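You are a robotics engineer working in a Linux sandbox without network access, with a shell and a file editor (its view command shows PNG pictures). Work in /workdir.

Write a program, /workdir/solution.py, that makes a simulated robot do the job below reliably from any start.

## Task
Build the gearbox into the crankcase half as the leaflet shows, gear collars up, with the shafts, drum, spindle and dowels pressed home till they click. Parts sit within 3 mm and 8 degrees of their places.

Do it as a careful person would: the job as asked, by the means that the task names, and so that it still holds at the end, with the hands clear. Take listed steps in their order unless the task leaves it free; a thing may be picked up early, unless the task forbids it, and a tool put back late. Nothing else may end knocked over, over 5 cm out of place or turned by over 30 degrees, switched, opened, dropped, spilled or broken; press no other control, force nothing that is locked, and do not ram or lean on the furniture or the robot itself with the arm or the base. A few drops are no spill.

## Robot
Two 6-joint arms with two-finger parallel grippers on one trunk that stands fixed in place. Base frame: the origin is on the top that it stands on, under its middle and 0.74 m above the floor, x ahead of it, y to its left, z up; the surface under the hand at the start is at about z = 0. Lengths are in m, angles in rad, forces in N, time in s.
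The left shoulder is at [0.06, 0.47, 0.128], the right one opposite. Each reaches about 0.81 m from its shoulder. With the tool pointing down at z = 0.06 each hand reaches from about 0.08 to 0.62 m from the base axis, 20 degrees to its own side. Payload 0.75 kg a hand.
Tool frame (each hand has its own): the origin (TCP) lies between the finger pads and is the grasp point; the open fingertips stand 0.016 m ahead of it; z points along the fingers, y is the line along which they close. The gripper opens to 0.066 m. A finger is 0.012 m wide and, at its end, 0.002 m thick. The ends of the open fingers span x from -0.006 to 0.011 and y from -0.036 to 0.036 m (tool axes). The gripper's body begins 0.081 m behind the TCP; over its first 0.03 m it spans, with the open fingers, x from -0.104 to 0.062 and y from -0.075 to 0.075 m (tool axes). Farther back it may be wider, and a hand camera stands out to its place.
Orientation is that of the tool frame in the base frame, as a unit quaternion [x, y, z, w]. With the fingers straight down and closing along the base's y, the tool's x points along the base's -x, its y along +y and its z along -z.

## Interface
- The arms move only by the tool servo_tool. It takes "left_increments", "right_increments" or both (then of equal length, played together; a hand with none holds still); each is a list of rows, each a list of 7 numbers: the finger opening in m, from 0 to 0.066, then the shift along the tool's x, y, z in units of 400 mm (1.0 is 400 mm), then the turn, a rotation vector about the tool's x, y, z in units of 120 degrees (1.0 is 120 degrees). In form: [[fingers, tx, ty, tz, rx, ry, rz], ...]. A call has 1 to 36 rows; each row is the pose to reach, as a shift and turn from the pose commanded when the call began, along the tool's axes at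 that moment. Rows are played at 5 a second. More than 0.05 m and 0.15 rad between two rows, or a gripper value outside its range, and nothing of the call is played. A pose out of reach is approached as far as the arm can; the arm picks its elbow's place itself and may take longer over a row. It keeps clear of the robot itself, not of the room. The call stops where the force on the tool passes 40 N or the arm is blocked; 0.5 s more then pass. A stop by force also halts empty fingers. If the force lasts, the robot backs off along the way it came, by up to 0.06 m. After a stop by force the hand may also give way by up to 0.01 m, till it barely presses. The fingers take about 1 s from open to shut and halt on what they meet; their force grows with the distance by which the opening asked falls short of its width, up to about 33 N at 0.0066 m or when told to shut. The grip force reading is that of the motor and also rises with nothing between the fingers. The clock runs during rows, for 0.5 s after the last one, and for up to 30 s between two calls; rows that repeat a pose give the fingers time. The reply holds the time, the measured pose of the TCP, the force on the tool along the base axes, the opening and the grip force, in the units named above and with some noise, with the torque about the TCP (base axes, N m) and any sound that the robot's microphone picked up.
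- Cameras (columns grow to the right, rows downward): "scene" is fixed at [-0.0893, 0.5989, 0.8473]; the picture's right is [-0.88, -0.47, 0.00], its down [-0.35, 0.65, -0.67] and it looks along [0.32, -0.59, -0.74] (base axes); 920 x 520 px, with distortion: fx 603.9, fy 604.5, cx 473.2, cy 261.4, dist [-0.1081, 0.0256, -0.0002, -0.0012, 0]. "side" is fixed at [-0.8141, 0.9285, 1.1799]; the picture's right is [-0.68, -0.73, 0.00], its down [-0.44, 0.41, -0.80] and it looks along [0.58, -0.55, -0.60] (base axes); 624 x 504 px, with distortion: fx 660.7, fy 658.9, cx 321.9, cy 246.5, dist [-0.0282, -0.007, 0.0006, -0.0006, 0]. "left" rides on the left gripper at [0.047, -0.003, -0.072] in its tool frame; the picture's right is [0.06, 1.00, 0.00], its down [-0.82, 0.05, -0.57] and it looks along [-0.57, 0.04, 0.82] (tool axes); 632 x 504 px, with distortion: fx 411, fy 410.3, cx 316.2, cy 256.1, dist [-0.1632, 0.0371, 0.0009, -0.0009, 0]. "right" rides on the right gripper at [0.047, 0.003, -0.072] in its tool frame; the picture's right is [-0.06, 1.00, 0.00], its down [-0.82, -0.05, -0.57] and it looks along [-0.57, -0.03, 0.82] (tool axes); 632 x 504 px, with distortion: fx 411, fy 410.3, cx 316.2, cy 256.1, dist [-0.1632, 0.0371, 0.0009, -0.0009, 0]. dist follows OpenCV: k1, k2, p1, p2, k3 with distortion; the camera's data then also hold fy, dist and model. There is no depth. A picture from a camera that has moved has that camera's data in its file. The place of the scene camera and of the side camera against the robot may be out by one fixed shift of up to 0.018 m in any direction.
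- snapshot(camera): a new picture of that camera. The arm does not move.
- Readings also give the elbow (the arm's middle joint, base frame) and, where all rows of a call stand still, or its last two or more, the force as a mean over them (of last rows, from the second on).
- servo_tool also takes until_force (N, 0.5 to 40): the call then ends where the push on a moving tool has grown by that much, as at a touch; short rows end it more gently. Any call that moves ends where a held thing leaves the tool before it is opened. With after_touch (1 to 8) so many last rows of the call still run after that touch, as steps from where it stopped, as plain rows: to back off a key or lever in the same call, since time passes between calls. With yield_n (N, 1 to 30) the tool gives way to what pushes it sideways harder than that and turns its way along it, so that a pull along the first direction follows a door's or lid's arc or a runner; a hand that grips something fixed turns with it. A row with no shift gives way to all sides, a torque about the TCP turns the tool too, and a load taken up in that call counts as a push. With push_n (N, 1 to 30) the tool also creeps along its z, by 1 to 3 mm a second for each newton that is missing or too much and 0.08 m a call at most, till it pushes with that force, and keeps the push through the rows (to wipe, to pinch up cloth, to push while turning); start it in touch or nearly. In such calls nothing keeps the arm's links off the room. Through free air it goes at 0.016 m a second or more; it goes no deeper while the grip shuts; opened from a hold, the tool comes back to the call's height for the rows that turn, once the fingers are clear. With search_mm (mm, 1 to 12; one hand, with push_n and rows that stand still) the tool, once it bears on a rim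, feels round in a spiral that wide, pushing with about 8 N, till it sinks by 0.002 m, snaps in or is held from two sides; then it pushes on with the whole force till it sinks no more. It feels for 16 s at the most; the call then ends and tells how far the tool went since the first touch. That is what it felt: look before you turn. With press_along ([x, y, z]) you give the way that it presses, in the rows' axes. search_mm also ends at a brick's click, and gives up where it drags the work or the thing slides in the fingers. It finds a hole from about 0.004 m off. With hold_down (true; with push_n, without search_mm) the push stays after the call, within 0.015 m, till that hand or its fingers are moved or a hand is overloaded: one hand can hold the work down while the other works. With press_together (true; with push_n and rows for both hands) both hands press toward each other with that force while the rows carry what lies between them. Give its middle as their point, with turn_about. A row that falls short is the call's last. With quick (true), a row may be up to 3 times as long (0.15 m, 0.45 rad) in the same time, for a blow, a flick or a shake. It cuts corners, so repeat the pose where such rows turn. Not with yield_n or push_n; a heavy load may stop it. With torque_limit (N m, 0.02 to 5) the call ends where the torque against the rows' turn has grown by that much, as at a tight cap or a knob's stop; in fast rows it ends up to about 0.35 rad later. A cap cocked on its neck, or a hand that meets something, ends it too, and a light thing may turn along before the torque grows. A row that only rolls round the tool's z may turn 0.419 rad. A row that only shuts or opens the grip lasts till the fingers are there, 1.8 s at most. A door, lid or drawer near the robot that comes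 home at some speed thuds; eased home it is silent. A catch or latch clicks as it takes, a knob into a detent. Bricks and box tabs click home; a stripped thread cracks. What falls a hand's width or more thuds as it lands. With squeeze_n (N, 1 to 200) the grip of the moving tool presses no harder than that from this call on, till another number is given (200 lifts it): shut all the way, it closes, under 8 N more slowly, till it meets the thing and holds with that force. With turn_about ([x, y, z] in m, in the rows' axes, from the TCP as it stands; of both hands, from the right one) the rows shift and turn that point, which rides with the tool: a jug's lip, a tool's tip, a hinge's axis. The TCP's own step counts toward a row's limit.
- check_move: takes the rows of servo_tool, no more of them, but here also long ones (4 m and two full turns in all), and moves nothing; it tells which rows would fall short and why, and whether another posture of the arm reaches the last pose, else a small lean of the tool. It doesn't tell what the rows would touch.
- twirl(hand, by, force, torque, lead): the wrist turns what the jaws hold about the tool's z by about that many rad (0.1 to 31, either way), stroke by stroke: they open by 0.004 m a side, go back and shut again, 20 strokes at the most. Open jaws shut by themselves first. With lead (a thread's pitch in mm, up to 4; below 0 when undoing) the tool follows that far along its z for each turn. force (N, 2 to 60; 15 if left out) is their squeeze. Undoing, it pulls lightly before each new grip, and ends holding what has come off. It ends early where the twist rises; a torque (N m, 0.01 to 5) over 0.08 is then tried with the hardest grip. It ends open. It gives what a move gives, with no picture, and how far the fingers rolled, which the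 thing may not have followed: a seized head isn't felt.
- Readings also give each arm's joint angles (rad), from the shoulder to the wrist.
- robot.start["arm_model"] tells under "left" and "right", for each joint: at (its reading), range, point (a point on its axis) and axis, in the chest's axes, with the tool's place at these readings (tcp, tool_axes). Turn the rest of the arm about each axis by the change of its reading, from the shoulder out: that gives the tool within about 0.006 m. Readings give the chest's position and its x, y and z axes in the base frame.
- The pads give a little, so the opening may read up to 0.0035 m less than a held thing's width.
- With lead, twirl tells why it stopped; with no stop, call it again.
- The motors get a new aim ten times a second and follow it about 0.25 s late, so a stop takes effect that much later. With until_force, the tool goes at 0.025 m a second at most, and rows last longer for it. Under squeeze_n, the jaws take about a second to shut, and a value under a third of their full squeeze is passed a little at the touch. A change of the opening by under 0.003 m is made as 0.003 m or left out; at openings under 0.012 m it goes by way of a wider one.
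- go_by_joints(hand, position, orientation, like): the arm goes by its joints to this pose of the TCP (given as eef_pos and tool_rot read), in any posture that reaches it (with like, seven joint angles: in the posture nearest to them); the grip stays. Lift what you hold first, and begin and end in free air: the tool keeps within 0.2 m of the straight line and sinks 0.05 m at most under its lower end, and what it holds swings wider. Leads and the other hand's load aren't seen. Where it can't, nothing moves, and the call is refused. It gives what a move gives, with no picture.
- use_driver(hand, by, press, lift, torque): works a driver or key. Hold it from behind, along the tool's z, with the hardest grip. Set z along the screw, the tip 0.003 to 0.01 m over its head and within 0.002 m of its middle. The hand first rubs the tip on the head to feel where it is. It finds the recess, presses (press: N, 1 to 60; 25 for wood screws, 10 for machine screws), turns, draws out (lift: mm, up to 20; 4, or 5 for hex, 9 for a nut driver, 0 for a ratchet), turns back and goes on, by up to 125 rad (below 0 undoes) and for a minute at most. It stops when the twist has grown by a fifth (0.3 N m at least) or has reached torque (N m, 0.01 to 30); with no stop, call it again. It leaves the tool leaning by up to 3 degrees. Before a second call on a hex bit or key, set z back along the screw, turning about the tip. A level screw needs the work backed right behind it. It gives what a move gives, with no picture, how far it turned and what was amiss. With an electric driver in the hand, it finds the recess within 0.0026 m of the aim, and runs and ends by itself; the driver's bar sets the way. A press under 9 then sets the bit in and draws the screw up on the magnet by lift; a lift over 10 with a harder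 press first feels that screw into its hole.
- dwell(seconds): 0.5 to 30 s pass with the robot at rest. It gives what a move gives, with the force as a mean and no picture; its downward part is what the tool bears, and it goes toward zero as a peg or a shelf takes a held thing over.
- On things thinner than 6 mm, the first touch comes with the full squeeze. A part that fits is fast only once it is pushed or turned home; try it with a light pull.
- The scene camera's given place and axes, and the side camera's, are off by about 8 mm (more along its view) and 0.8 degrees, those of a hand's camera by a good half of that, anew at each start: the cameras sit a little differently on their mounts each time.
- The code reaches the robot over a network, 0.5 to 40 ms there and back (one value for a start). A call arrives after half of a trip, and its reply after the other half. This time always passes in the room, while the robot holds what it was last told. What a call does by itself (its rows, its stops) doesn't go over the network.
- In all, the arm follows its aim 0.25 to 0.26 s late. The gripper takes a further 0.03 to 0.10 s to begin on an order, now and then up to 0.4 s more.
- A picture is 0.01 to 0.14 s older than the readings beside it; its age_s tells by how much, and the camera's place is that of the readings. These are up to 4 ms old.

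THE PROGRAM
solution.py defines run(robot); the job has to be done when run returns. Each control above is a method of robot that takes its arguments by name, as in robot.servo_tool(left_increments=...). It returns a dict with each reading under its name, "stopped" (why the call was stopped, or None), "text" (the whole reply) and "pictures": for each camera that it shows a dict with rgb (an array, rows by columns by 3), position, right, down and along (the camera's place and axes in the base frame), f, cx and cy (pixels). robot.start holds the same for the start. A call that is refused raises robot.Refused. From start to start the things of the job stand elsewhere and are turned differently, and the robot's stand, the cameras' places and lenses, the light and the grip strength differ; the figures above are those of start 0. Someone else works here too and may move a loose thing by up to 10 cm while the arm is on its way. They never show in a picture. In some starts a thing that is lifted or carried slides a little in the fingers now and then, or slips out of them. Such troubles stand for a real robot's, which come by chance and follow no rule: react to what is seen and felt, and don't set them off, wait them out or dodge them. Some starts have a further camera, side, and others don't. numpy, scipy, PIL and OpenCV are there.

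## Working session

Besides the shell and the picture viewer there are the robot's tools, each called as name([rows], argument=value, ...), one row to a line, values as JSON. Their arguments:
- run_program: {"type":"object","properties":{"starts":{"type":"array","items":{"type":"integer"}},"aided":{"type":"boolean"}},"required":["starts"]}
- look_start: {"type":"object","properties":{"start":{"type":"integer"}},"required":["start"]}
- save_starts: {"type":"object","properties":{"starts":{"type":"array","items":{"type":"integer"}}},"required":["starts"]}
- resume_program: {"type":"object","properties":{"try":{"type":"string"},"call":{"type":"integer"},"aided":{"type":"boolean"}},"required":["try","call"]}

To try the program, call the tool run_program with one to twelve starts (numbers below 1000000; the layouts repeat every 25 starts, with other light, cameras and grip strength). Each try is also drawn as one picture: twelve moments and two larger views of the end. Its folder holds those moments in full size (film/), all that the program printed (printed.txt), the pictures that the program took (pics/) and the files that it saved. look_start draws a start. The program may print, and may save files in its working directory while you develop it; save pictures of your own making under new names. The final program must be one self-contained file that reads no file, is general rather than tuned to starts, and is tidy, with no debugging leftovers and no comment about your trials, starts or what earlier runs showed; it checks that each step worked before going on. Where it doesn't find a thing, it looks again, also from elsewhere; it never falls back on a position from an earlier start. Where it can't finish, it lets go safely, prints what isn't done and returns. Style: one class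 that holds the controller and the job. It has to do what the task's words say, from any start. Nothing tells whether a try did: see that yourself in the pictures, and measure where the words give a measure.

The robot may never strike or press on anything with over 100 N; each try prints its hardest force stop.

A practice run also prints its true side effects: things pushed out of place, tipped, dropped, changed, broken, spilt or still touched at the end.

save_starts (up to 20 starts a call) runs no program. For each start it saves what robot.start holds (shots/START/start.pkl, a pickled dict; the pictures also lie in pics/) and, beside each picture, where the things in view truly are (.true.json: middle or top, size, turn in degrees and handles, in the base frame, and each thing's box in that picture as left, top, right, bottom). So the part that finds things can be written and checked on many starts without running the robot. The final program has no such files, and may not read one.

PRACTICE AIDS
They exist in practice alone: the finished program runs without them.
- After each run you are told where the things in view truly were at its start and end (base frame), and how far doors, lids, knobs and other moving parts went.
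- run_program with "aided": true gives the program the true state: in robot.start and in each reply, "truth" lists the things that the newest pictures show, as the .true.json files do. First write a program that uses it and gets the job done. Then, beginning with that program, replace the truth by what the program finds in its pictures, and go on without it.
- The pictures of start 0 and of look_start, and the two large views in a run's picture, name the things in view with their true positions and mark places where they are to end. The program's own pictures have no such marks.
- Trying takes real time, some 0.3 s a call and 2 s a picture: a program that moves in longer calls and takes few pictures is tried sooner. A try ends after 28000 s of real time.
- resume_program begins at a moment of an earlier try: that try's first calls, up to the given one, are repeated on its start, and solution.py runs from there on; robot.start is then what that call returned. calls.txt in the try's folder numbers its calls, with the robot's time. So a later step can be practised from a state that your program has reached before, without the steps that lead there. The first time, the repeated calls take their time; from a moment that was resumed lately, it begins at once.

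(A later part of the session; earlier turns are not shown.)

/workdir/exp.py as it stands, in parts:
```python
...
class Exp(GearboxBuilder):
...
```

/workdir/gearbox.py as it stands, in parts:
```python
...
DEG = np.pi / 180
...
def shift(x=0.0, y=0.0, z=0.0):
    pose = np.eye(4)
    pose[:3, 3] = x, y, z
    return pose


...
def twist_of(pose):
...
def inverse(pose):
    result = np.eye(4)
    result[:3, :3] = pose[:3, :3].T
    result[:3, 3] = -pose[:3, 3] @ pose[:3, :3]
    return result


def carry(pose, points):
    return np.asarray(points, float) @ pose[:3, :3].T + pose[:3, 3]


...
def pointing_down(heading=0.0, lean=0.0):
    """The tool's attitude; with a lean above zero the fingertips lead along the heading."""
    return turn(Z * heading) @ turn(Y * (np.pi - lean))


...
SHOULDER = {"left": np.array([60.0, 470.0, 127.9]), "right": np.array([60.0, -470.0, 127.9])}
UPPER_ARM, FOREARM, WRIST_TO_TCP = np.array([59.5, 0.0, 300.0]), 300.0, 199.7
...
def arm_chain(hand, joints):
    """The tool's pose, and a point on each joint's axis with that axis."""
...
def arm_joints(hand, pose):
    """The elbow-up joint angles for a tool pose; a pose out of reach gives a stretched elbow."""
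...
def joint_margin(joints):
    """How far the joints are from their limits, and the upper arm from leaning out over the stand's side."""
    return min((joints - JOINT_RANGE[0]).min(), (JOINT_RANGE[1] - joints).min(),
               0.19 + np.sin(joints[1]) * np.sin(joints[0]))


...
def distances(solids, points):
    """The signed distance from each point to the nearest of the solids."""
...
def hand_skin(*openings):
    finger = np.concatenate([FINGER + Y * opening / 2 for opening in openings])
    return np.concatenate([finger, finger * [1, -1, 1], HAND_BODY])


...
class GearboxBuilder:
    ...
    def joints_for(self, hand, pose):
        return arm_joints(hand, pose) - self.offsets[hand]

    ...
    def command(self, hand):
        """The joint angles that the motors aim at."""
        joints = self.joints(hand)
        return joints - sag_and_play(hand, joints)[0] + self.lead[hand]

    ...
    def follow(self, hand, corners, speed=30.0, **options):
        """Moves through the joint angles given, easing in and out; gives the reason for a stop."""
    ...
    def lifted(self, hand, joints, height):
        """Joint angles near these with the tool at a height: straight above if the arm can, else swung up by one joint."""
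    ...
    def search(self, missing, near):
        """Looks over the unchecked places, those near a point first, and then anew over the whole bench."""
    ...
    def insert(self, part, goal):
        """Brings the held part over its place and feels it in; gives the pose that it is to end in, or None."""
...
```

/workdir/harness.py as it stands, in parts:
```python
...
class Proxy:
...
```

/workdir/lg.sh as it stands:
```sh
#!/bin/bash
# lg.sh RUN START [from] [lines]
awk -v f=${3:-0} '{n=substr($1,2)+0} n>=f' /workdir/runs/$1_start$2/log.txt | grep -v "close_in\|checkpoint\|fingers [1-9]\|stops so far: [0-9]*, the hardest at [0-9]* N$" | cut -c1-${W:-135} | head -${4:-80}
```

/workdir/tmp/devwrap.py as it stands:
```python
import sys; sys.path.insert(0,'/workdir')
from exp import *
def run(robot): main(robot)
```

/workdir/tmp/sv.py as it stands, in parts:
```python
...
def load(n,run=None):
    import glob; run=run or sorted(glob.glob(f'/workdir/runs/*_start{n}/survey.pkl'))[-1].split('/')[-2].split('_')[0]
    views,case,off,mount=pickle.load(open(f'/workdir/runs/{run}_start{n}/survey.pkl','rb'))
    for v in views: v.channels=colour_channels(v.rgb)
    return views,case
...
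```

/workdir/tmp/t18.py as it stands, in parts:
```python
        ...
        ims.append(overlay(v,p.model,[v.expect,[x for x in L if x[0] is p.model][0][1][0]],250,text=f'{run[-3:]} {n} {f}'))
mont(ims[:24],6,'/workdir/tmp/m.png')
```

```bash
cd /workdir && cat harness.py; grep -n "out of reach" runs/04[0-4]*/log.txt | cut -c1-260 | awk -F: '{c[$1]++; if (c[$1]<=3) print}'; W=190 ./lg.sh 044 117 0 100000 | grep -n "STAGE" 
```

```text
"""Dev only: logging proxy, checkpoints."""
import pickle, time, os, re, traceback, numpy as np
np.set_printoptions(precision=1, suppress=True, linewidth=170)
class Proxy:
    def __init__(s, robot, n0=0):
        s._r=robot; s.start=robot.start; s.Refused=robot.Refused; s.n=n0; s.f=open('log.txt','w'); s.t0=time.time(); s.truth=robot.start.get('truth'); s.spent={}
    def log(s,*a):
        print('[%d %.0fs]'%(s.n,time.time()-s.t0),*a,file=s.f,flush=True)
    def __getattr__(s,name):
        fn=getattr(s._r,name)
        def call(**kw):
            t=time.time(); r=fn(**kw); s.n+=1; s.spent[name]=s.spent.get(name,0)+time.time()-t
            if r.get('truth') is not None: s.truth=r['truth']
            if name!='snapshot':
                extra=[l for l in r['text'].split('\n') if not re.match(r'(t:|left_|right_|chest |left joints allow|right joints allow)',l) and l.strip()]
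                if extra or r.get('stopped'): s.log('   <%s>'%name,r.get('stopped'),'|',' / '.join(extra)[:300])
            return r
        return call
def state(b): return {k:v for k,v in b.__dict__.items() if k not in('robot','reading')}
runs/040_start100/log.txt:36:[139 173s]    <servo_tool> None | left hand out of reach, approached as far as the arm can: row 2 (row 2: the arm is stretched; short by 0.01 m and 0.0 rad)
runs/040_start100/log.txt:37:[140 174s]    <servo_tool> None | left hand out of reach, approached as far as the arm can: row 1 (row 1: the arm is stretched; short by 0.026 m and 0.0 rad)
runs/040_start105/log.txt:411:[776 961s]    <servo_tool> None | left hand out of reach, approached as far as the arm can: row 2 (row 2: the arm would meet the robot's body; short by 0.005 m and 0.0 rad)
runs/040_start105/log.txt:412:[777 961s]    <servo_tool> None | left hand out of reach, approached as far as the arm can: row 1 (row 1: the arm would meet the robot's body; short by 0.004 m and 0.0 rad)
runs/040_start105/log.txt:413:[778 962s]    <servo_tool> None | left hand out of reach, approached as far as the arm can: row 1 (row 1: the arm would meet the robot's body; short by 0.004 m and 0.0 rad)
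runs/041_start106/log.txt:141:[302 426s]    <servo_tool> None | left hand out of reach, approached as far as the arm can: row 8 (row 8: the arm would meet the robot's body; short by 0.004 m and 0.0 rad)
runs/041_start106/log.txt:146:[311 433s]    <servo_tool> None | left hand out of reach, approached as far as the arm can: row 3 (row 3: the arm would meet the robot's body; short by 0.004 m and 0.0 rad)
runs/041_start106/log.txt:147:[312 433s]    <servo_tool> None | left hand out of reach, approached as far as the arm can: row 1 (row 1: the arm would meet the robot's body; short by 0.008 m and 0.0 rad)
runs/043_start134/log.txt:296:[601 827s]    <servo_tool> None | right hand out of reach, approached as far as the arm can: row 2 (row 2: joint 5 at its end (1 is at the shoulder); short by 0.037 m and 0.0 rad)
runs/043_start134/log.txt:297:[602 827s]    <servo_tool> None | right hand out of reach, approached as far as the arm can: row 1 (row 1: joint 5 at its end (1 is at the shoulder); short by 0.043 m and 0.0 rad)
runs/043_start134/log.txt:298:[603 828s]    <servo_tool> None | right hand out of reach, approached as far as the arm can: row 1 (row 1: joint 5 at its end (1 is at the shoulder); short by 0.047 m and 0.0 rad)
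runs/044_start117/log.txt:192:[412 450s]    <servo_tool> None | right hand out of reach, approached as far as the arm can: row 14 (row 14: the arm would meet the robot's body; short by 0.005 m and 0.017 rad)
runs/044_start117/log.txt:194:[414 451s]    <servo_tool> None | right hand out of reach, approached as far as the arm can: row 3 (row 3: the arm would meet the robot's body; short by 0.006 m and 0.0 rad)
runs/044_start117/log.txt:197:[417 453s]    <servo_tool> None | right hand out of reach, approached as far as the arm can: row 1 (row 1: the arm would meet the robot's body; short by 0.005 m and 0.0 rad)
17:[91 140s] STAGE 0 countershaft done
53:[165 202s] STAGE 1 mainshaft done
68:[204 238s] STAGE 2 largest countershaft gear done
95:[259 285s] STAGE 3 small mainshaft gear done
113:[306 326s] STAGE 4 large countershaft gear done
139:[362 388s] STAGE 5 shift fork done
155:[403 435s] STAGE 6 medium mainshaft gear done
560:[1146 1801s] STAGE 7 small countershaft gear FAILED
```

```bash
cd /workdir && W=200 ./lg.sh 044 117 403 60; echo; W=200 ./lg.sh 040 105 770 16; echo;  W=200 ./lg.sh 041 106 295 22; echo; W=200 ./lg.sh 043 134 590 22
```

```text
[403 435s] STAGE 6 medium mainshaft gear done
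[403 437s] plan small countershaft gear [  82.  -301.5    8. ] axis [0. 0. 1.] cost 3.8 right (50, -30) risk 0 to [327.8 -39.8  71.9] 2s
[406 443s]    rest moved [0. 0. 0.] rot [ 0.  0. -0.] tilt 0.0 found 0.00  MISSING
[409 444s] FORGET small countershaft gear
[411 446s] look_down 86.0 -292.0 250 right missing ['small countershaft gear']
[411 448s] plan small countershaft gear [  -1.7 -331.2    8. ] axis [0. 0. 1.] cost 12.2 right (30, -40) risk 0 to [327.8 -39.8  71.9] 1s
[412 450s]    <servo_tool> None | right hand out of reach, approached as far as the arm can: row 14 (row 14: the arm would meet the robot's body; short by 0.005 m and 0.017 rad)
[413 451s]    rest moved [-0.6 -0.4 -0.6] rot [ 0.2  0.  -0.2] tilt 0.0 found 0.73  
[414 451s]    <servo_tool> None | right hand out of reach, approached as far as the arm can: row 3 (row 3: the arm would meet the robot's body; short by 0.006 m and 0.0 rad)
[415 452s]    rest moved [-0.2  0.4 -0.1] rot [ 1.2  0.  -1.4] tilt 0.0 found 0.72  
[417 453s]    <servo_tool> None | right hand out of reach, approached as far as the arm can: row 1 (row 1: the arm would meet the robot's body; short by 0.005 m and 0.0 rad)
[418 453s]    <servo_tool> None | right hand out of reach, approached as far as the arm can: row 1 (row 1: the arm would meet the robot's body; short by 0.005 m and 0.0 rad)
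[419 453s]    <servo_tool> None | right hand out of reach, approached as far as the arm can: row 1 (row 1: the arm would meet the robot's body; short by 0.005 m and 0.0 rad)
[420 454s]    <servo_tool> None | right hand out of reach, approached as far as the arm can: row 1 (row 1: the arm would meet the robot's body; short by 0.005 m and 0.0 rad)
[421 454s]    <servo_tool> None | right hand out of reach, approached as far as the arm can: row 1 (row 1: the arm would meet the robot's body; short by 0.005 m and 0.0 rad)
[422 455s]    <servo_tool> None | right hand out of reach, approached as far as the arm can: row 1 (row 1: the arm would meet the robot's body; short by 0.005 m and 0.0 rad)
[423 455s]    <servo_tool> None | right hand out of reach, approached as far as the arm can: row 1 (row 1: the arm would meet the robot's body; short by 0.005 m and 0.0 rad)
[424 455s]    <servo_tool> None | right hand out of reach, approached as far as the arm can: row 1 (row 1: the arm would meet the robot's body; short by 0.005 m and 0.0 rad)
[425 456s]    fingers 0 -> 0.0 tool moved [-0.3 -0.3 -0.1]
[427 458s] FORGET small countershaft gear
[429 460s] look_down 50.0 -304.0 250 right missing ['small countershaft gear']
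[429 465s] plan small countershaft gear [  -2.6 -331.1    8. ] axis [0. 0. 1.] cost 15.8 right (-150, 50) risk 0 to [327.8 -39.8  71.9] 5s
[431 471s]    <servo_tool> None | right hand out of reach, approached as far as the arm can: row 18 (row 18: the arm would meet the robot's body; short by 0.006 m and 0.0 rad)
[432 472s]    rest moved [ 1.  -0.4 -0.3] rot [ 0.3 -0.   0.3] tilt 0.0 found 0.50  
[433 473s]    <servo_tool> None | right hand out of reach, approached as far as the arm can: row 2 (row 2: the arm would meet the robot's body; short by 0.006 m and 0.017 rad)
[434 473s]    rest moved [-0.3 -0.1  0.3] rot [-0.1  0.  -0.1] tilt 0.0 found 0.55  
[436 474s]    <servo_tool> None | right hand out of reach, approached as far as the arm can: row 1 (row 1: the arm would meet the robot's body; short by 0.005 m and 0.0 rad)
[437 474s]    <servo_tool> None | right hand out of reach, approached as far as the arm can: row 1 (row 1: the arm would meet the robot's body; short by 0.005 m and 0.0 rad)
[438 475s]    <servo_tool> None | right hand out of reach, approached as far as the arm can: row 1 (row 1: the arm would meet the robot's body; short by 0.005 m and 0.0 rad)
[439 475s]    <servo_tool> None | right hand out of reach, approached as far as the arm can: row 1 (row 1: the arm would meet the robot's body; short by 0.005 m and 0.0 rad)
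[440 476s]    <servo_tool> None | right hand out of reach, approached as far as the arm can: row 1 (row 1: the arm would meet the robot's body; short by 0.005 m and 0.0 rad)
[441 476s]    <servo_tool> None | right hand out of reach, approached as far as the arm can: row 1 (row 1: the arm would meet the robot's body; short by 0.005 m and 0.0 rad)
[442 476s]    <servo_tool> None | right hand out of reach, approached as far as the arm can: row 1 (row 1: the arm would meet the robot's body; short by 0.005 m and 0.0 rad)
[443 476s]    <servo_tool> None | right hand out of reach, approached as far as the arm can: row 1 (row 1: the arm would meet the robot's body; short by 0.005 m and 0.0 rad)
[444 477s]    fingers 0 -> 0.0 tool moved [-0.1 -0.1 -0. ]
[446 478s] FORGET small countershaft gear
[449 482s] look_down 50.0 -304.0 250 right missing ['small countershaft gear']
[451 485s] look_down 28.0 -214.0 250 right missing ['small countershaft gear']
[453 488s] look_down 180.0 -334.0 250 right missing ['small countershaft gear']
[455 491s] look_down 256.0 -88.0 250 right missing ['small countershaft gear']
[457 496s] look_down 402.0 -10.0 250 right missing ['small countershaft gear']
[460 502s] look_down 308.0 124.0 250 left missing ['small countershaft gear']
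[462 507s] look_down 258.0 454.0 250 left missing ['small countershaft gear']
[464 512s] look_down 626.0 480.0 250 left missing ['small countershaft gear']
[467 519s] look_down 20.0 334.0 250 left missing ['small countershaft gear']
[471 526s] look_down 716.0 -328.0 250 right missing ['small countershaft gear']
[476 534s] look_down 702.0 174.0 250 left missing ['small countershaft gear']
[480 542s] look_down 658.0 -518.0 250 right missing ['small countershaft gear']
[482 545s] look_down 280.0 -528.0 250 right missing ['small countershaft gear']
[486 551s] look_down 716.0 304.0 250 left missing ['small countershaft gear']
[488 553s] look_down 398.0 74.0 250 left missing ['small countershaft gear']
[492 561s] look_down 620.0 -290.0 250 right missing ['small countershaft gear']
[494 566s] look_down 54.0 -302.0 290 right missing ['small countershaft gear']
[496 569s] look_down 178.0 -374.0 290 right missing ['small countershaft gear']
[498 572s] look_down 48.0 -158.0 290 right missing ['small countershaft gear']
[498 582s] plan small countershaft gear [  -3.  -330.8    8. ] axis [0. 0. 1.] cost 24.5 right (30, -40) risk 0 to [327.8 -39.8  71.9] 9s
[499 586s]    <servo_tool> None | right hand out of reach, approached as far as the arm can: row 16 (row 16: the arm would meet the robot's body; short by 0.005 m and 0.017 rad)
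[500 586s]    rest moved [ 0.6 -0.9 -0.6] rot [ 1.2  0.  -1.5] tilt 0.0 found 0.73  
[501 587s]    <servo_tool> None | right hand out of reach, approached as far as the arm can: row 3 (row 3: the arm would meet the robot's body; short by 0.005 m and 0.0 rad)
[502 588s]    rest moved [-0.1  0.3  0. ] rot [ 0.2  0.  -0.2] tilt 0.0 found 0.72  

[770 952s] plan case dowel [200. 300.   5.] cost 7.3 left (-90, 45) to [329.1  72.3  44.9] 6s
[773 959s]    rest moved [-0.3 -0.5 -0. ] rot [0.1 0.  0.1] tilt 90.0 found 0.68  
[775 960s]    rest moved [-0.1  0.1 -0. ] rot [ 0.1 -0.   0.1] tilt 90.0 found 0.67  
[776 961s]    <servo_tool> None | left hand out of reach, approached as far as the arm can: row 2 (row 2: the arm would meet the robot's body; short by 0.005 m and 0.0 rad)
[777 961s]    <servo_tool> None | left hand out of reach, approached as far as the arm can: row 1 (row 1: the arm would meet the robot's body; short by 0.004 m and 0.0 rad)
[778 962s]    <servo_tool> None | left hand out of reach, approached as far as the arm can: row 1 (row 1: the arm would meet the robot's body; short by 0.004 m and 0.0 rad)
[779 962s]    <servo_tool> None | left hand out of reach, approached as far as the arm can: row 1 (row 1: the arm would meet the robot's body; short by 0.004 m and 0.0 rad)
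[780 962s]    <servo_tool> None | left hand out of reach, approached as far as the arm can: row 1 (row 1: the arm would meet the robot's body; short by 0.004 m and 0.0 rad)
[781 963s]    <servo_tool> None | left hand out of reach, approached as far as the arm can: row 1 (row 1: the arm would meet the robot's body; short by 0.004 m and 0.0 rad)
[782 963s]    <servo_tool> None | left hand out of reach, approached as far as the arm can: row 1 (row 1: the arm would meet the robot's body; short by 0.004 m and 0.0 rad)
[783 963s]    <servo_tool> None | left hand out of reach, approached as far as the arm can: row 1 (row 1: the arm would meet the robot's body; short by 0.004 m and 0.0 rad)
[784 964s]    fingers 0 -> 0.0 tool moved [-0.5 -0.5 -0.2]
[786 965s] FORGET case dowel
[788 969s] look_down 200.0 300.0 250 left missing ['case dowel']
[788 980s] plan case dowel [200.  299.8   5. ] cost 7.4 left (-88, 45) to [329.1  72.3  44.9] 11s
[790 986s]    rest moved [-0.8  0.1  0.2] rot [ 1.5 -0.   1.5] tilt 90.0 found 0.78  

[296 421s]    fingers 0 -> 13.8 tool moved [ 0.3 -0.2  0.1]
[298 423s]    held moved [-1.3 -0.1 -0. ] rot [-0.1  0.4  0.1] tilt 1.4 found 0.67  w 13.8
[299 424s] FORCED DROP from 50
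[301 425s]    fingers 0 -> 13.8 tool moved [-0.2 -0.2  0.4]
[301 425s] SLIPPED kick spindle width 13.799999999999999 at [432.1 204.8 124.8]
[302 426s]    <servo_tool> None | left hand out of reach, approached as far as the arm can: row 8 (row 8: the arm would meet the robot's body; short by 0.004 m and 0.0 rad)
[304 428s]      lean 1 [-72.4 180.1 -12.4] F [1. 2. 0.]
[306 429s]      lean 1 [-72.2 178.9 -16.3] F [-0.  2.  1.]
[308 431s]      lean 1 [-73.  177.1 -17.6] F [-0.  3.  0.]
[310 433s]      lean 1 [-74.  175.1 -19.6] F [0. 2. 0.]
[311 433s]    <servo_tool> None | left hand out of reach, approached as far as the arm can: row 3 (row 3: the arm would meet the robot's body; short by 0.004 m and 0.0 rad)
[312 433s]    <servo_tool> None | left hand out of reach, approached as far as the arm can: row 1 (row 1: the arm would meet the robot's body; short by 0.008 m and 0.0 rad)
[312 433s]      lean 1 [-74.  175.  -19.5] F [-1.  2.  0.]
[312 433s]    lower 10 to 3.0 got 98.0
[314 434s]    <servo_tool> None | left hand out of reach, approached as far as the arm can: row 1 (row 1: the arm would meet the robot's body; short by 0.011 m and 0.017 rad)
[315 435s]    <servo_tool> None | left hand out of reach, approached as far as the arm can: row 3 (row 3: the arm would meet the robot's body; short by 0.01 m and 0.0 rad)
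[315 435s] FORGET kick spindle
[317 437s] look_down 244.0 134.0 250 left missing ['kick spindle']
[317 440s] plan kick spindle [251.7 148.5  10.2] axis [-0.8 -0.6 -0.1] cost 13.8 left (-145, -15) to [303.1 -74.9  28.5] 1s
[320 445s]    rest moved [ 3.2 -1.6  1.5] rot [-0.2 -0.   0.6] tilt 93.1 found 0.60  
[322 447s]    rest moved [-1.8 -1.  11.6] rot [-0.1  7.9 -0.2] tilt 101.1 found 0.80  
[324 448s] FORGET kick spindle

[590 804s]      lean 3 [-1.  -2.6 -5.2] F [1. 3. 5.]
[591 808s]      lean 3 [-0.8 -2.6 -6. ] F [-0. -0.  4.]
[592 811s]      lean 3 [-0.8 -2.6 -6.1] F [-1. -3.  5.]
[596 818s]    held moved [-0.3 -0.6  2.2] rot [  0.1 -26.1   0. ] tilt 26.4 found 0.70  w 24.8
[598 822s]    held moved [ 0.   0.  -0.6] rot [ 0.  -0.9  0. ] tilt 1.1 found 0.67  w 24.8
[600 824s]    held moved [ 0.1 -0.  -0.2] rot [0.  0.1 0. ] tilt 0.3 found 0.61  w 24.8
[600 825s]    drift [-0.5 -0.5  0.6] 0.56
[601 827s]    <servo_tool> None | right hand out of reach, approached as far as the arm can: row 2 (row 2: joint 5 at its end (1 is at the shoulder); short by 0.037 m and 0.0 rad)
[602 827s]    <servo_tool> None | right hand out of reach, approached as far as the arm can: row 1 (row 1: joint 5 at its end (1 is at the shoulder); short by 0.043 m and 0.0 rad)
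[603 828s]    <servo_tool> None | right hand out of reach, approached as far as the arm can: row 1 (row 1: joint 5 at its end (1 is at the shoulder); short by 0.047 m and 0.0 rad)
[604 829s]    <servo_tool> None | right hand out of reach, approached as far as the arm can: row 1 (row 1: joint 5 at its end (1 is at the shoulder); short by 0.031 m and 0.0 rad)
[605 830s]    <servo_tool> None | right hand out of reach, approached as far as the arm can: row 1 (row 1: joint 5 at its end (1 is at the shoulder); short by 0.042 m and 0.0 rad)
[606 831s]    <servo_tool> None | right hand out of reach, approached as far as the arm can: row 1 (row 1: joint 5 at its end (1 is at the shoulder); short by 0.044 m and 0.0 rad)
[607 832s]    <servo_tool> None | right hand out of reach, approached as far as the arm can: row 1 (row 1: joint 5 at its end (1 is at the shoulder); short by 0.036 m and 0.0 rad)
[608 832s]    <servo_tool> None | right hand out of reach, approached as far as the arm can: row 1 (row 1: joint 5 at its end (1 is at the shoulder); short by 0.045 m and 0.0 rad)
[609 833s]    <servo_tool> None | right hand out of reach, approached as far as the arm can: row 1 (row 1: joint 5 at its end (1 is at the shoulder); short by 0.04 m and 0.0 rad)
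[610 834s]    <servo_tool> None | right hand out of reach, approached as far as the arm can: row 1 (row 1: joint 5 at its end (1 is at the shoulder); short by 0.039 m and 0.0 rad)
[611 834s]    <servo_tool> None | right hand out of reach, approached as far as the arm can: row 1 (row 1: joint 5 at its end (1 is at the shoulder); short by 0.043 m and 0.0 rad)
[612 835s]    <servo_tool> None | right hand out of reach, approached as far as the arm can: row 1 (row 1: joint 5 at its end (1 is at the shoulder); short by 0.045 m and 0.0 rad)
[613 836s]    <servo_tool> None | right hand out of reach, approached as far as the arm can: row 1 (row 1: joint 5 at its end (1 is at the shoulder); short by 0.038 m and 0.0 rad)
[614 836s]    <servo_tool> None | right hand out of reach, approached as far as the arm can: row 1 (row 1: joint 5 at its end (1 is at the shoulder); short by 0.044 m and 0.0 rad)
[615 837s]    <servo_tool> None | right hand out of reach, approached as far as the arm can: row 1 (row 1: joint 5 at its end (1 is at the shoulder); short by 0.045 m and 0.0 rad)
```

```bash
cd /workdir && head -30 runs/044_start117/calls.txt | cut -c1-200; sed -n 410,422p runs/044_start117/calls.txt | cut -c1-250; ls runs/044_start117 runs/044_start117/film
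```

```text
1 2.6 s servo_tool
2 5.7 s servo_tool
3 5.7 s snapshot
4 8.5 s servo_tool
5 8.5 s snapshot
6 11.5 s servo_tool
7 11.5 s snapshot
8 15.9 s servo_tool
9 15.9 s snapshot
10 18.9 s servo_tool
11 18.9 s snapshot
12 21.8 s servo_tool
13 21.8 s snapshot
14 25.4 s servo_tool
15 25.4 s snapshot
16 32.3 s servo_tool
17 32.3 s snapshot
18 36.7 s servo_tool
19 40.4 s servo_tool
20 40.4 s snapshot
21 43.2 s servo_tool
22 43.2 s snapshot
23 46.2 s servo_tool
24 46.2 s snapshot
25 50.6 s servo_tool
26 50.6 s snapshot
27 53.6 s servo_tool
28 53.6 s snapshot
29 56.6 s servo_tool
30 56.6 s snapshot
410 708.0 s servo_tool
411 708.0 s snapshot
412 712.7 s servo_tool
413 712.7 s snapshot
414 713.9 s servo_tool
415 713.9 s snapshot
416 714.9 s servo_tool
417 715.6 s servo_tool
418 716.4 s servo_tool
419 717.1 s servo_tool
420 717.8 s servo_tool
421 718.5 s servo_tool
422 719.2 s servo_tool
runs/044_start117:
calls.txt
ck00.pkl
ck01.pkl
ck02.pkl
ck03.pkl
ck04.pkl
ck05.pkl
ck06.pkl
ck07.pkl
film
film.png
log.txt
pics
printed.txt
solution.py
survey.pkl
v

runs/044_start117/film:
00_0s.png
01_54s.png
02_150s.png
03_244s.png
04_377s.png
05_587s.png
06_895s.png
07_1107s.png
08_1372s.png
09_1697s.png
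10_2317s.png
11_2643s.png
```

```bash
cd /workdir && cat > solution.py <<'EOF'
import sys; sys.path.insert(0,'/workdir')
from exp import *
import re
def run(robot):
    b=Exp(Proxy(robot)); hand='right'
    b.follow(hand,[b.joints_for(hand,shift(260,-300,260)@pointing_down(0.6))])
    b.follow('left',[b.joints_for('left',shift(280,400,250)@pointing_down(-0.26))])
    rng=np.random.default_rng(int(time.time()*1000)%100000); out=[]
    c=b.command(hand); T0=arm_chain(hand,c)[0]; t0=time.time()
    while time.time()-t0<420:
        x,y,z=rng.uniform(-70,300),rng.uniform(-520,-20),rng.uniform(14,40)
        h,l=rng.uniform(0,360),rng.uniform(-70,70)
        P=shift(x,y,z)@pointing_down(h*DEG,l*DEG); q=arm_joints(hand,P); R=shift(z=60)@P; qr=arm_joints(hand,R)
        if min(joint_margin(q),joint_margin(qr))<0.03 or abs(q-qr).max()>1: continue
        if np.hypot(x-60,y+470)<95 or np.hypot(x,y)<70: continue
        w=P[:3,3]-WRIST_TO_TCP*P[:3,2]-SHOULDER[hand]
        if q[2]<2.3 and q[0]<1.0 and x>120: continue
        hi=b.lifted(hand,qr,260)
        path=[*np.linspace(c,hi,14)[1:],*np.linspace(hi,qr,8)[1:],*[arm_joints(hand,shift(z=d)@P) for d in (50,40,30,20,10,0)]]
        rows=[]
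        for j in path:
            t=twist_of(inverse(T0)@arm_chain(hand,j)[0]); rows.append([0.066,*(t[:3]/400).tolist(),*(t[3:]/(120*DEG)).tolist()])
        try: r=robot.check_move(right_increments=rows)
        except robot.Refused as e: out.append((x,y,z,h,l,np.array(path),'REFUSED '+str(e))); continue
        out.append((x,y,z,h,l,np.array(path),r['text']))
    pickle.dump(out,open('cm.pkl','wb')); print(len(out))
    for o in out[:6]: print(np.round(o[:5]),o[6][:200])
EOF
```

```text
(no output)
```

run_program(starts=[3,4])

```text
start 3: the program ran to its end; ended at 67 s after 2593 calls; force stops 0; side effects: none; picture: runs/046_start3/film.png
truly, at the start (base frame, m): largest countershaft gear middle [0.168, -0.218, 0.008], turned 89.0 degrees; large countershaft gear middle [0.612, -0.259, 0.008], turned -4.0 degrees; small countershaft gear middle [0.199, -0.353, 0.008], turned 31.0 degrees; smallest countershaft gear middle [0.359, -0.424, 0.007], turned 67.0 degrees; small mainshaft gear middle [0.602, 0.341, 0.008], turned -12.0 degrees; medium mainshaft gear middle [0.251, 0.0, 0.008], turned 156.0 degrees; large mainshaft gear middle [0.145, 0.223, 0.007], turned -76.0 degrees; kick pinion middle [0.514, 0.103, 0.005], turned 34.0 degrees; shift fork middle [0.234, 0.3, 0.008], turned -140.0 degrees; shift fork middle [0.137, 0.023, 0.008], turned 93.0 degrees; thrust washer middle [0.423, -0.24, 0.025], turned -101.0 degrees; thrust washer middle [0.413, -0.295, 0.025], turned -101.0 degrees; oil strainer middle [0.366, -0.294, 0.033], turned -101.0 degrees; mainshaft middle [0.497, 0.346, 0.051], turned -91.0 degrees; countershaft middle [0.497, 0.296, 0.051], turned -91.0 degrees; shift drum middle [0.377, 0.238, 0.015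], turned -48.0 degrees
truly, at the end (base frame, m): largest countershaft gear middle [0.168, -0.218, 0.008], turned 89.0 degrees; large countershaft gear middle [0.612, -0.259, 0.008], turned -4.0 degrees; small countershaft gear middle [0.199, -0.353, 0.008], turned 31.0 degrees; smallest countershaft gear middle [0.359, -0.424, 0.007], turned 67.0 degrees; small mainshaft gear middle [0.602, 0.341, 0.008], turned -12.0 degrees; medium mainshaft gear middle [0.251, 0.0, 0.008], turned 156.0 degrees; large mainshaft gear middle [0.145, 0.223, 0.007], turned -76.0 degrees; kick pinion middle [0.514, 0.103, 0.005], turned 34.0 degrees; shift fork middle [0.234, 0.3, 0.008], turned -140.0 degrees; shift fork middle [0.137, 0.023, 0.008], turned 93.0 degrees; thrust washer middle [0.423, -0.24, 0.025], turned -101.0 degrees; thrust washer middle [0.413, -0.295, 0.025], turned -101.0 degrees; oil strainer middle [0.366, -0.294, 0.033], turned -101.0 degrees; mainshaft middle [0.497, 0.346, 0.051], turned -91.0 degrees; countershaft middle [0.497, 0.296, 0.051], turned -91.0 degrees; shift drum middle [0.377, 0.238, 0.015], turned -48.0 degrees
2591
[ 257. -342.   31.   98.   23.] every row is in reach
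[ 157. -408.   34.   21.  -47.] right hand would fall short: row 20, 21, 22, 23, 24, 25, 26 (row 20: the arm would meet the robot's body; short by 0.012 m and 0.035 rad; no clear posture reaches the last pose from here)
[ 154. -311.   30.  300.  -44.] right hand would fall short: row 23, 24, 25, 26 (row 23: the arm would meet the robot's body; short by 0.013 m and 0.0 rad; no clear posture reaches the last pose from here; it does with the tool turn
[ 235. -435.   34.   22.   32.] right hand would fall short: row 25, 26 (row 25: the arm would meet the robot's body; short by 0.012 m and 0.0 rad; no clear posture reaches the last pose from here; it does with the tool turned by [-
[ 259. -520.   23.   84.  -30.] every row is in reach
[ 132. -355.   19.  271.  -31.] right hand would fall short: row 20, 21, 22, 23, 24, 25, 26 (row 20: the arm would meet the robot's body; short by 0.022 m and 0.017 rad; no clear posture reaches the last pose from here)

start 4: the program ran to its end; ended at 119 s after 2670 calls; force stops 0; side effects: none; picture: runs/046_start4/film.png
truly, at the start (base frame, m): largest countershaft gear middle [0.332, -0.308, 0.008], turned 134.0 degrees; large countershaft gear middle [0.142, -0.192, 0.008], turned 57.0 degrees; small countershaft gear middle [0.223, -0.292, 0.008], turned 37.0 degrees; smallest countershaft gear middle [0.519, -0.453, 0.007], turned -6.0 degrees; small mainshaft gear middle [0.522, 0.003, 0.008], turned -145.0 degrees; medium mainshaft gear middle [0.17, 0.215, 0.008], turned 105.0 degrees; large mainshaft gear middle [0.24, 0.017, 0.007], turned -37.0 degrees; kick pinion middle [0.259, 0.267, 0.005], turned -24.0 degrees; shift fork middle [0.3, 0.142, 0.008], turned -1.0 degrees; shift fork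 middle [0.592, 0.24, 0.008], turned 145.0 degrees; thrust washer middle [0.523, -0.273, 0.025], turned -100.0 degrees; thrust washer middle [0.513, -0.328, 0.025], turned -100.0 degrees; oil strainer middle [0.466, -0.328, 0.033], turned -100.0 degrees; mainshaft middle [0.513, 0.301, 0.051], turned -108.0 degrees; countershaft middle [0.498, 0.253, 0.051], turned -108.0 degrees; shift drum middle [0.141, -0.021, 0.015], turned 175.0 degrees
truly, at the end (base frame, m): largest countershaft gear middle [0.332, -0.308, 0.008], turned 134.0 degrees; large countershaft gear middle [0.142, -0.192, 0.008], turned 57.0 degrees; small countershaft gear middle [0.223, -0.292, 0.008], turned 37.0 degrees; smallest countershaft gear middle [0.519, -0.453, 0.007], turned -6.0 degrees; small mainshaft gear middle [0.522, 0.003, 0.008], turned -145.0 degrees; medium mainshaft gear middle [0.17, 0.215, 0.008], turned 105.0 degrees; large mainshaft gear middle [0.24, 0.017, 0.007], turned -37.0 degrees; kick pinion middle [0.259, 0.267, 0.005], turned -24.0 degrees; shift fork middle [0.3, 0.142, 0.008], turned -1.0 degrees; shift fork middle [0.592, 0.24, 0.008], turned 145.0 degrees; thrust washer middle [0.523, -0.273, 0.025], turned -100.0 degrees; thrust washer middle [0.513, -0.328, 0.025], turned -100.0 degrees; oil strainer middle [0.466, -0.328, 0.033], turned -100.0 degrees; mainshaft middle [0.513, 0.301, 0.051], turned -108.0 degrees; countershaft middle [0.498, 0.253, 0.051], turned -108.0 degrees; shift drum middle [0.141, -0.021, 0.015], turned 175.0 degrees
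2668
[ 212. -345.   18.   98.   55.] right hand would fall short: row 21, 22, 23, 24, 25, 26 (row 21: the arm would meet the robot's body; short by 0.011 m and 0.0 rad; no clear posture reaches the last pose from here; it does with the t
[ 272. -139.   29.   81.   -1.] every row is in reach
[ 211. -221.   21.  265.   58.] every row is in reach
[ 202. -291.   26.   85.  -39.] every row is in reach
[ 275. -386.   26.  105.  -11.] every row is in reach
[ 141. -171.   24.  226.   58.] right hand would fall short: row 12, 13, 14, 15, 16, 17, 18, 19, 20, 21, 22, 23, 24, 25, 26 (row 12: joint 5 at its end (1 is at the shoulder); short by 0.015 m and 3.805 rad; another posture of the a
```

```bash
cd /workdir && cp tmp/devwrap.py solution.py && cat > tmp/t22.py <<'EOF'
from tmp.off import *
import re,collections
D=pickle.load(open('runs/046_start3/cm.pkl','rb'))+pickle.load(open('runs/046_start4/cm.pkl','rb'))
why=collections.Counter(); S=[]
for x,y,z,h,l,path,t in D:
    if t.startswith('every'): why['ok']+=1; S.append((path[-1],0,path,None)); continue
    m=re.search(r'\(row (\d+): ([^;]*);',t)
    if not m: why[t[:40]]+=1; continue
    why[m[2]]+=1
    if 'body' in m[2]:
        r=int(m[1])-1; S.append((path[r],1,path,r))
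print(why)
print(collections.Counter(s[3] for s in S))
pickle.dump(S,open('tmp/S.pkl','wb'))
np.set_printoptions(precision=2)
ok=np.array([s[0] for s in S if s[1]==0]+[s[2][s[3]-1] for s in S if s[1]==1 and s[3]>0]); bad=np.array([s[0] for s in S if s[1]==1])
pickle.dump((ok,bad),open('tmp/okbad.pkl','wb'))
im=np.full((900,1500,3),255,np.uint8)
def feats(q):
    T,p,a=arm_chain('right',q); w=p[3]-SHOULDER['right']; t=T[:3,3]-SHOULDER['right']
    return dict(q0=q[0],q1=q[1],q2=q[2],q4=q[4],wr=np.hypot(*w[:2]),wz=w[2],tr=np.hypot(*t[:2]),tz=t[2],wx=p[3][0],wy=p[3][1],tx=T[0,3],ty=T[1,3])
F=[[feats(q) for q in A] for A in (ok,bad)]
for k,(a,b) in enumerate([('q0','q2'),('wr','wz'),('tr','wr'),('wx','wy'),('tx','ty'),('q2','q4')]):
    al=np.array([[f[a],f[b]] for G in F for f in G]); lo,hi=al.min(0),al.max(0)
    for G,c in zip(F,((0,160,0),(0,0,255))):
        for f in G:
            u=(np.array([f[a],f[b]])-lo)/(hi-lo); cv2.circle(im,(int(k%3*500+20+u[0]*460),int(k//3*450+430-u[1]*400)),1,c,-1)
    cv2.putText(im,'%s %.2f..%.2f | %s %.2f..%.2f'%(a,lo[0],hi[0],b,lo[1],hi[1]),(k%3*500+20,k//3*450+18),0,0.55,(0,0,0))
cv2.imwrite('tmp/m.png',im)
EOF
python -m tmp.t22
```

```text
Counter({'ok': 3768, "the arm would meet the robot's body": 1233, 'joint 6 at its end (1 is at the shoulder)': 199, 'the arm is stretched': 29, 'joint 5 at its end (1 is at the shoulder)': 24, 'joint 5, 6 at its end (1 is at the shoulder)': 5, "the arm can't take that pose from this posture": 1})
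Counter({None: 3768, 19: 482, 20: 101, 18: 79, 22: 73, 6: 70, 7: 68, 21: 67, 23: 61, 12: 52, 24: 41, 8: 34, 25: 27, 11: 26, 17: 17, 9: 12, 10: 11, 16: 6, 13: 4, 15: 2})
```

View /workdir/tmp/m.png

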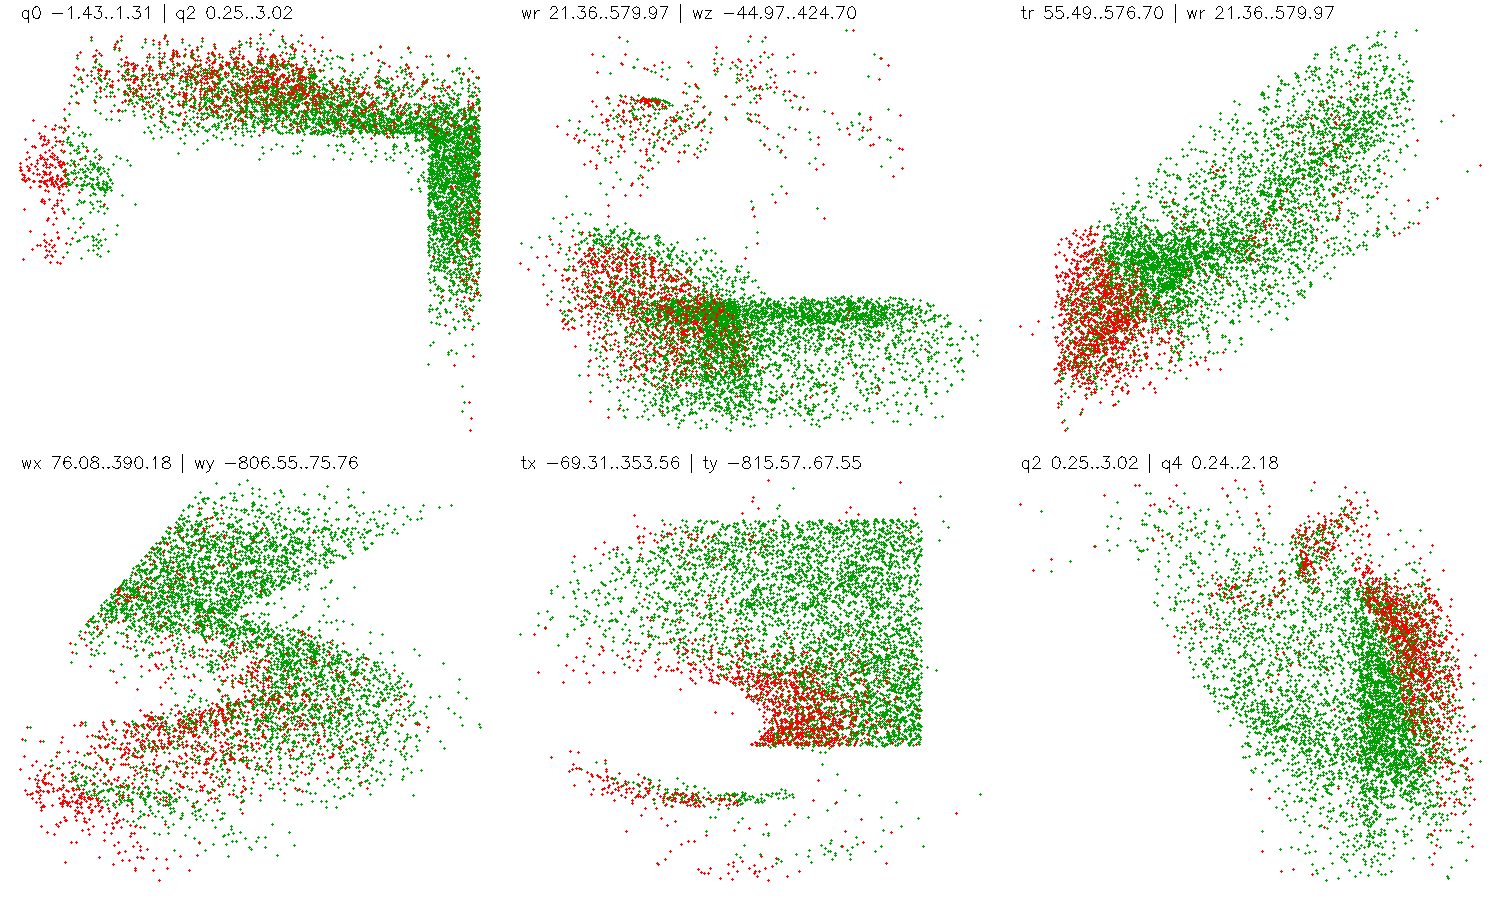

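```bash
cd /workdir && cat > tmp/t23.py <<'EOF'
from tmp.off import *
from scipy.optimize import minimize
np.set_printoptions(precision=2)
S=pickle.load(open('tmp/S.pkl','rb'))
ok=[s[0] for s in S if s[1]==0]+[s[2][s[3]-1] for s in S if s[1]==1 and s[3]>=19]
bad=[s[0] for s in S if s[1]==1 and s[3]>=17]
Q=np.array(ok+bad); y=np.r_[np.zeros(len(ok)),np.ones(len(bad))]
Ts=np.array([arm_chain('right',q)[0] for q in Q])
keep=Ts[:,2,3]<130; Q,y,Ts=Q[keep],y[keep],Ts[keep]
print(len(y),y.sum())
sk=hand_skin(66)
d=np.array([distances(ROBOT,carry(T,sk)).min() for T in Ts])
for lo in range(-30,90,6): m=(d>=lo)&(d<lo+6); print(lo,m.sum(),y[m].sum())
pickle.dump((Q,y,Ts,d),open('tmp/qy.pkl','wb'))
m=(d>40)&(y==1)
for q,T in list(zip(Q[m],Ts[m]))[:40]: print(q,T[:3,3].round(),hl(T))
EOF
python -m tmp.t23
```

```text
5559 939.0
-30 71 40.0
-24 93 53.0
-18 111 60.0
-12 141 79.0
-6 154 85.0
0 161 78.0
6 189 92.0
12 226 80.0
18 258 84.0
24 277 81.0
30 263 62.0
36 255 34.0
42 214 6.0
48 220 0.0
54 187 0.0
60 250 0.0
66 202 0.0
72 220 0.0
78 219 0.0
84 198 0.0
[-0.17  0.11  2.35  0.36  1.59  0.28] [ 205. -423.   72.] (-35, -54)
[ 0.37 -0.06  2.36  0.2   1.55  0.23] [ 176. -382.   83.] (3, -42)
[-0.2  -0.08  2.36  0.01  1.6   0.01] [ 188. -494.   89.] (-12, -42)
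[ 1.27  0.1   2.25 -1.95  0.59 -0.78] [291. -72. 121.] (-144, -64)
[ 0.77 -0.1   2.36  0.15  1.55  0.19] [ 137. -352.   87.] (31, -39)
[0.22 0.02 2.33 0.26 1.6  0.25] [ 185. -388.   83.] (-7, -48)
[ 0.69 -0.04  2.35 -0.01  1.61 -0.01] [ 160. -390.   86.] (41, -45)
[0.76 0.1  2.29 0.13 1.65 0.12] [ 144. -354.   79.] (34, -51)
[ 0.46 -0.32  2.5   0.22  1.26  0.55] [ 178. -364.   73.] (-11, -20)
[ 1.03 -0.06  2.36 -0.27  1.54 -0.3 ] [ 178. -374.   83.] (82, -42)
[ 0.63 -0.23  2.47 -0.12  1.33 -0.22] [ 190. -404.   67.] (52, -25)
[-0.57 -0.27  2.42  0.22  1.46  0.39] [ 203. -510.   95.] (-59, -29)
[ 0.26 -0.15  2.4  -0.    1.53 -0.  ] [ 184. -438.   85.] (15, -37)
[0.66 0.14 2.27 0.04 1.75 0.03] [ 158. -384.   89.] (35, -59)
[ 1.22 -0.13  2.42 -0.34  1.44 -0.42] [ 170. -360.   78.] (102, -38)
```

```bash
cd /workdir && cat > tmp/t24.py <<'EOF'
from tmp.off import *
from scipy.optimize import minimize
np.set_printoptions(precision=1)
Q,y,Ts,d=pickle.load(open('tmp/qy.pkl','rb'))
near=np.hypot(Ts[:,0,3]-60,Ts[:,1,3]+470)<260
print(near.sum(),y[near].sum(),y[~near].sum())
def seg(P,A,B):
    t=np.clip(((P-A)*(B-A)).sum(-1)/((B-A)**2).sum(-1),0,1); return np.linalg.norm(P-A-t[...,None]*(B-A),axis=-1)
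def fit(T,yy,f,p0,name):
    def loss(p,s):
        c=f(T,p); return np.logaddexp(0,np.where(yy>0,c,-c)/s).clip(0,8).sum()
    p=np.array(p0,float)
    for s in (10,4,1.5): p=minimize(loss,p,args=(s,),method='Powell').x
    c=f(T,p); print(name,p,'false ok',((c>0)&(yy>0)).sum(),'false bad',((c<0)&(yy==0)).sum(),'worst',np.sort(c[yy>0])[-8:]); return p,c
u=np.linspace(0,1,12)[:,None]
def cap(T,p,base):
    pts=np.array([p[0],0,p[1]])*(1-u)+np.array([p[2],0,p[3]])*u
    P=np.einsum('nij,kj->nki',T[:,:3,:3],pts)+T[:,None,:3,3]
    return seg(P,np.r_[base,p[4]],np.r_[base,p[5]]).min(1)-p[6]
p,c=fit(Ts[near],y[near],lambda T,p:cap(T,p,[60,-470]),[0,-200,0,0,0,128,130],'shoulder')
p,c2=fit(Ts[~near],y[~near],lambda T,p:cap(T,p,[0,0]),[0,-200,0,0,0,128,130],'post')
EOF
python -m tmp.t24
```

```text
3243 911.0 28.0
shoulder [-13.7 -94.3   2.4 -48.2  10.5 -95.6 189.5] false ok 277 false bad 293 worst [22.1 22.4 22.8 23.3 25.8 27.5 27.5 32.3]
post [  1.5 -22.4   2.6 -30.2  19.3  41.8  98.1] false ok 18 false bad 10 worst [  5.2 136.1 201.6 268.  280.1 317.5 328.7 354. ]
```

```bash
cd /workdir && cat > tmp/t24.py <<'EOF'
from tmp.off import *
from scipy.optimize import minimize
np.set_printoptions(precision=1)
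Q,y,Ts,d=pickle.load(open('tmp/qy.pkl','rb'))
near=np.hypot(Ts[:,0,3]-60,Ts[:,1,3]+470)<300
Q,y,Ts,d=Q[near],y[near],Ts[near],d[near]
C=[arm_chain('right',q) for q in Q]; E=np.array([c[1][2] for c in C]); W=np.array([c[1][3] for c in C])
def seg(P,A,B):
    t=np.clip(((P-A)*(B-A)).sum(-1)/((B-A)**2).sum(-1),0,1); return np.linalg.norm(P-A-t[...,None]*(B-A),axis=-1)
# greedy: add (hand point, body segment, radius) constraints that explain most bad without hitting ok
pts=np.array([(x,yy,z) for x in range(-120,81,15) for yy in (-75,-60,-45,-30,0,30,45,60,75) for z in range(-240,21,13)],float)
P=np.einsum('nij,kj->nki',Ts[:,:3,:3],pts).astype(np.float32)+Ts[:,None,:3,3].astype(np.float32)
sh=SHOULDER['right']; left=y>0
bodies={'col%d-%d'%(a,b):(np.r_[sh[:2],a],np.r_[sh[:2],b+.1]) for a,b in ((0,0),(0,30),(0,60),(0,90),(0,128),(60,128),(128,128),(128,170),(0,170))}
bodies['upper']=(sh,E[:,None])
Ds={k:seg(P,*v).astype(np.float32) for k,v in bodies.items()}
for it in range(10):
    best=None
    for k,D in Ds.items():
        r=np.sort(D[y==0],axis=0)[8]
        n=(D[left]<r).sum(0); j=n.argmax()
        if best is None or n[j]>best[0]: best=n[j],k,j,r[j]
    n,k,j,r=best; print(n,k,pts[j],round(r),'left',left.sum()-n); left&=~(Ds[k][:,j]<r)
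EOF
python -m tmp.t24
```

```text
165 col0-30 [ 0.  0. -6.] 135 left 752
89 col0-0 [-15.   0. -84.] 187 left 663
79 col0-30 [  0.  45. -45.] 137 left 584
54 col0-30 [  0. -75. -19.] 103 left 530
37 col0-30 [ 0. 75.  7.] 91 left 493
29 col0-0 [ 30.  60. -71.] 135 left 464
25 col0-30 [  0. -60. -97.] 142 left 439
21 col0-30 [ -90.    0. -149.] 144 left 418
21 col0-60 [ 45. -75.  20.] 65 left 397
18 col0-128 [-90. -60.  20.] 50 left 379
```

```bash
cd /workdir && cat > tmp/t24.py <<'EOF'
from tmp.off import *
from scipy.optimize import minimize
np.set_printoptions(precision=1)
Q,y,Ts,d=pickle.load(open('tmp/qy.pkl','rb'))
near=(np.hypot(Ts[:,0,3]-60,Ts[:,1,3]+470)<300)&(d<60)
Q,y,Ts,d=Q[near],y[near],Ts[near],d[near]
sk=hand_skin(66)[::3]
P=(np.einsum('nij,kj->nki',Ts[:,:3,:3],sk)+Ts[:,None,:3,3]-[60,-470,0]).astype(np.float32)
rho=np.hypot(P[...,0],P[...,1]); z=P[...,2]
def cyl(R,H): a,b=rho-R,z-H; return (np.hypot(np.maximum(a,0),np.maximum(b,0))+np.minimum(np.maximum(a,b),0))
def box(hx,hy,H):
    a,b,c=abs(P[...,0])-hx,abs(P[...,1])-hy,z-H
    return np.sqrt(np.maximum(a,0)**2+np.maximum(b,0)**2+np.maximum(c,0)**2)+np.minimum(np.maximum(np.maximum(a,b),c),0)
def score(c):
    o=np.argsort(c); yy=y[o]; err=np.cumsum(1-yy)+(yy.sum()-np.cumsum(yy)); k=err.argmin(); return err[k],round(float(c[o][k]),1),round(float(np.sort(c[y>0])[-3]),1)
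print(len(y),y.sum())
res=[]
for R in (0,30,50,70,90,110):
    for H in (0,20,40,60,80,100,130): res.append((score(cyl(R,H).min(1)),'cyl',R,H))
for R in (40,60,80,100):
    for H in (0,20,40,60,80,100): res.append((score(box(R,R,H).min(1)),'box',R,H))
for r in sorted(res)[:12]: print(r)
EOF
python -m tmp.t24
```

```text
2581 917.0
((np.float64(394.0), 4.3, 30.8), 'cyl', 110, 80)
((np.float64(429.0), 27.8, 52.3), 'cyl', 90, 60)
((np.float64(456.0), 15.0, 35.2), 'cyl', 90, 80)
((np.float64(459.0), -6.1, 11.2), 'cyl', 110, 100)
((np.float64(462.0), 43.3, 61.0), 'cyl', 70, 60)
((np.float64(497.0), 68.2, 87.3), 'cyl', 50, 40)
((np.float64(498.0), 52.0, 78.6), 'cyl', 70, 40)
((np.float64(504.0), 40.3, 59.0), 'box', 60, 60)
((np.float64(506.0), 58.0, 72.6), 'cyl', 50, 60)
((np.float64(509.0), 85.0, 99.1), 'cyl', 30, 40)
((np.float64(510.0), 67.8, 87.4), 'box', 40, 40)
((np.float64(519.0), 62.2, 75.5), 'box', 40, 60)
```

```bash
cd /workdir && cat >> tmp/t24.py <<'EOF'
print()
res=[]
for zc in (-60,-40,-20,0,10,20,30,40): res.append((score(np.hypot(rho,z-zc).min(1)),'sph',zc))
for r in sorted(res)[:5]: print(r)
# per-group radii on a sphere
grp=np.select([sk[:,2]>-30,sk[:,2]>-66,(sk[:,0]<-44),(sk[:,0]>33),sk[:,2]>-109],[0,1,2,3,4],5)
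for zc in (-20,0,10,20,40):
    D=np.stack([np.hypot(rho,z-zc)[:,grp==g].min(1) for g in range(6)],1)
    f=lambda p,s:np.logaddexp(0,np.where(y>0,1,-1)*(D-p).min(1)/s).clip(0,8).sum()
    p=np.full(6,125.)
    for s in (6,2): p=minimize(f,p,args=(s,),method='Powell').x
    c=(D-p).min(1); print(zc,p,score(c))
c=np.hypot(rho,z-10).min(1)
for lo in range(100,175,5): m=(c>=lo)&(c<lo+5); print(lo,m.sum(),y[m].sum())
EOF
python -m tmp.t24 | tail -27
```

```text
((np.float64(519.0), 62.2, 75.5), 'box', 40, 60)

((np.float64(526.0), 114.2, 129.2), 'sph', 30)
((np.float64(534.0), 119.3, 133.8), 'sph', 20)
((np.float64(541.0), 109.3, 124.3), 'sph', 40)
((np.float64(552.0), 124.5, 139.1), 'sph', 10)
((np.float64(581.0), 131.3, 144.8), 'sph', 0)
-20 [143.9 125.  123.9 139.1 135.8 125. ] (np.float64(592.0), -0.3, 24.9)
0 [130.5 135.4 111.3 122.5 121.9  83.8] (np.float64(504.0), -0.9, 18.4)
10 [125.5 130.5 103.9 115.5 116.7  81.7] (np.float64(485.0), -2.5, 15.5)
20 [121.1 125.6  97.5 108.5 112.3  27.8] (np.float64(481.0), -0.1, 13.4)
40 [116.1  86.1  84.   94.7 106.4   2. ] (np.float64(474.0), 0.0, 16.8)
100 74 69.0
105 112 89.0
110 149 106.0
115 238 127.0
120 287 158.0
125 329 127.0
130 296 91.0
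135 231 16.0
140 179 1.0
145 168 0.0
150 134 0.0
155 102 0.0
160 82 0.0
165 29 0.0
170 9 0.0
```

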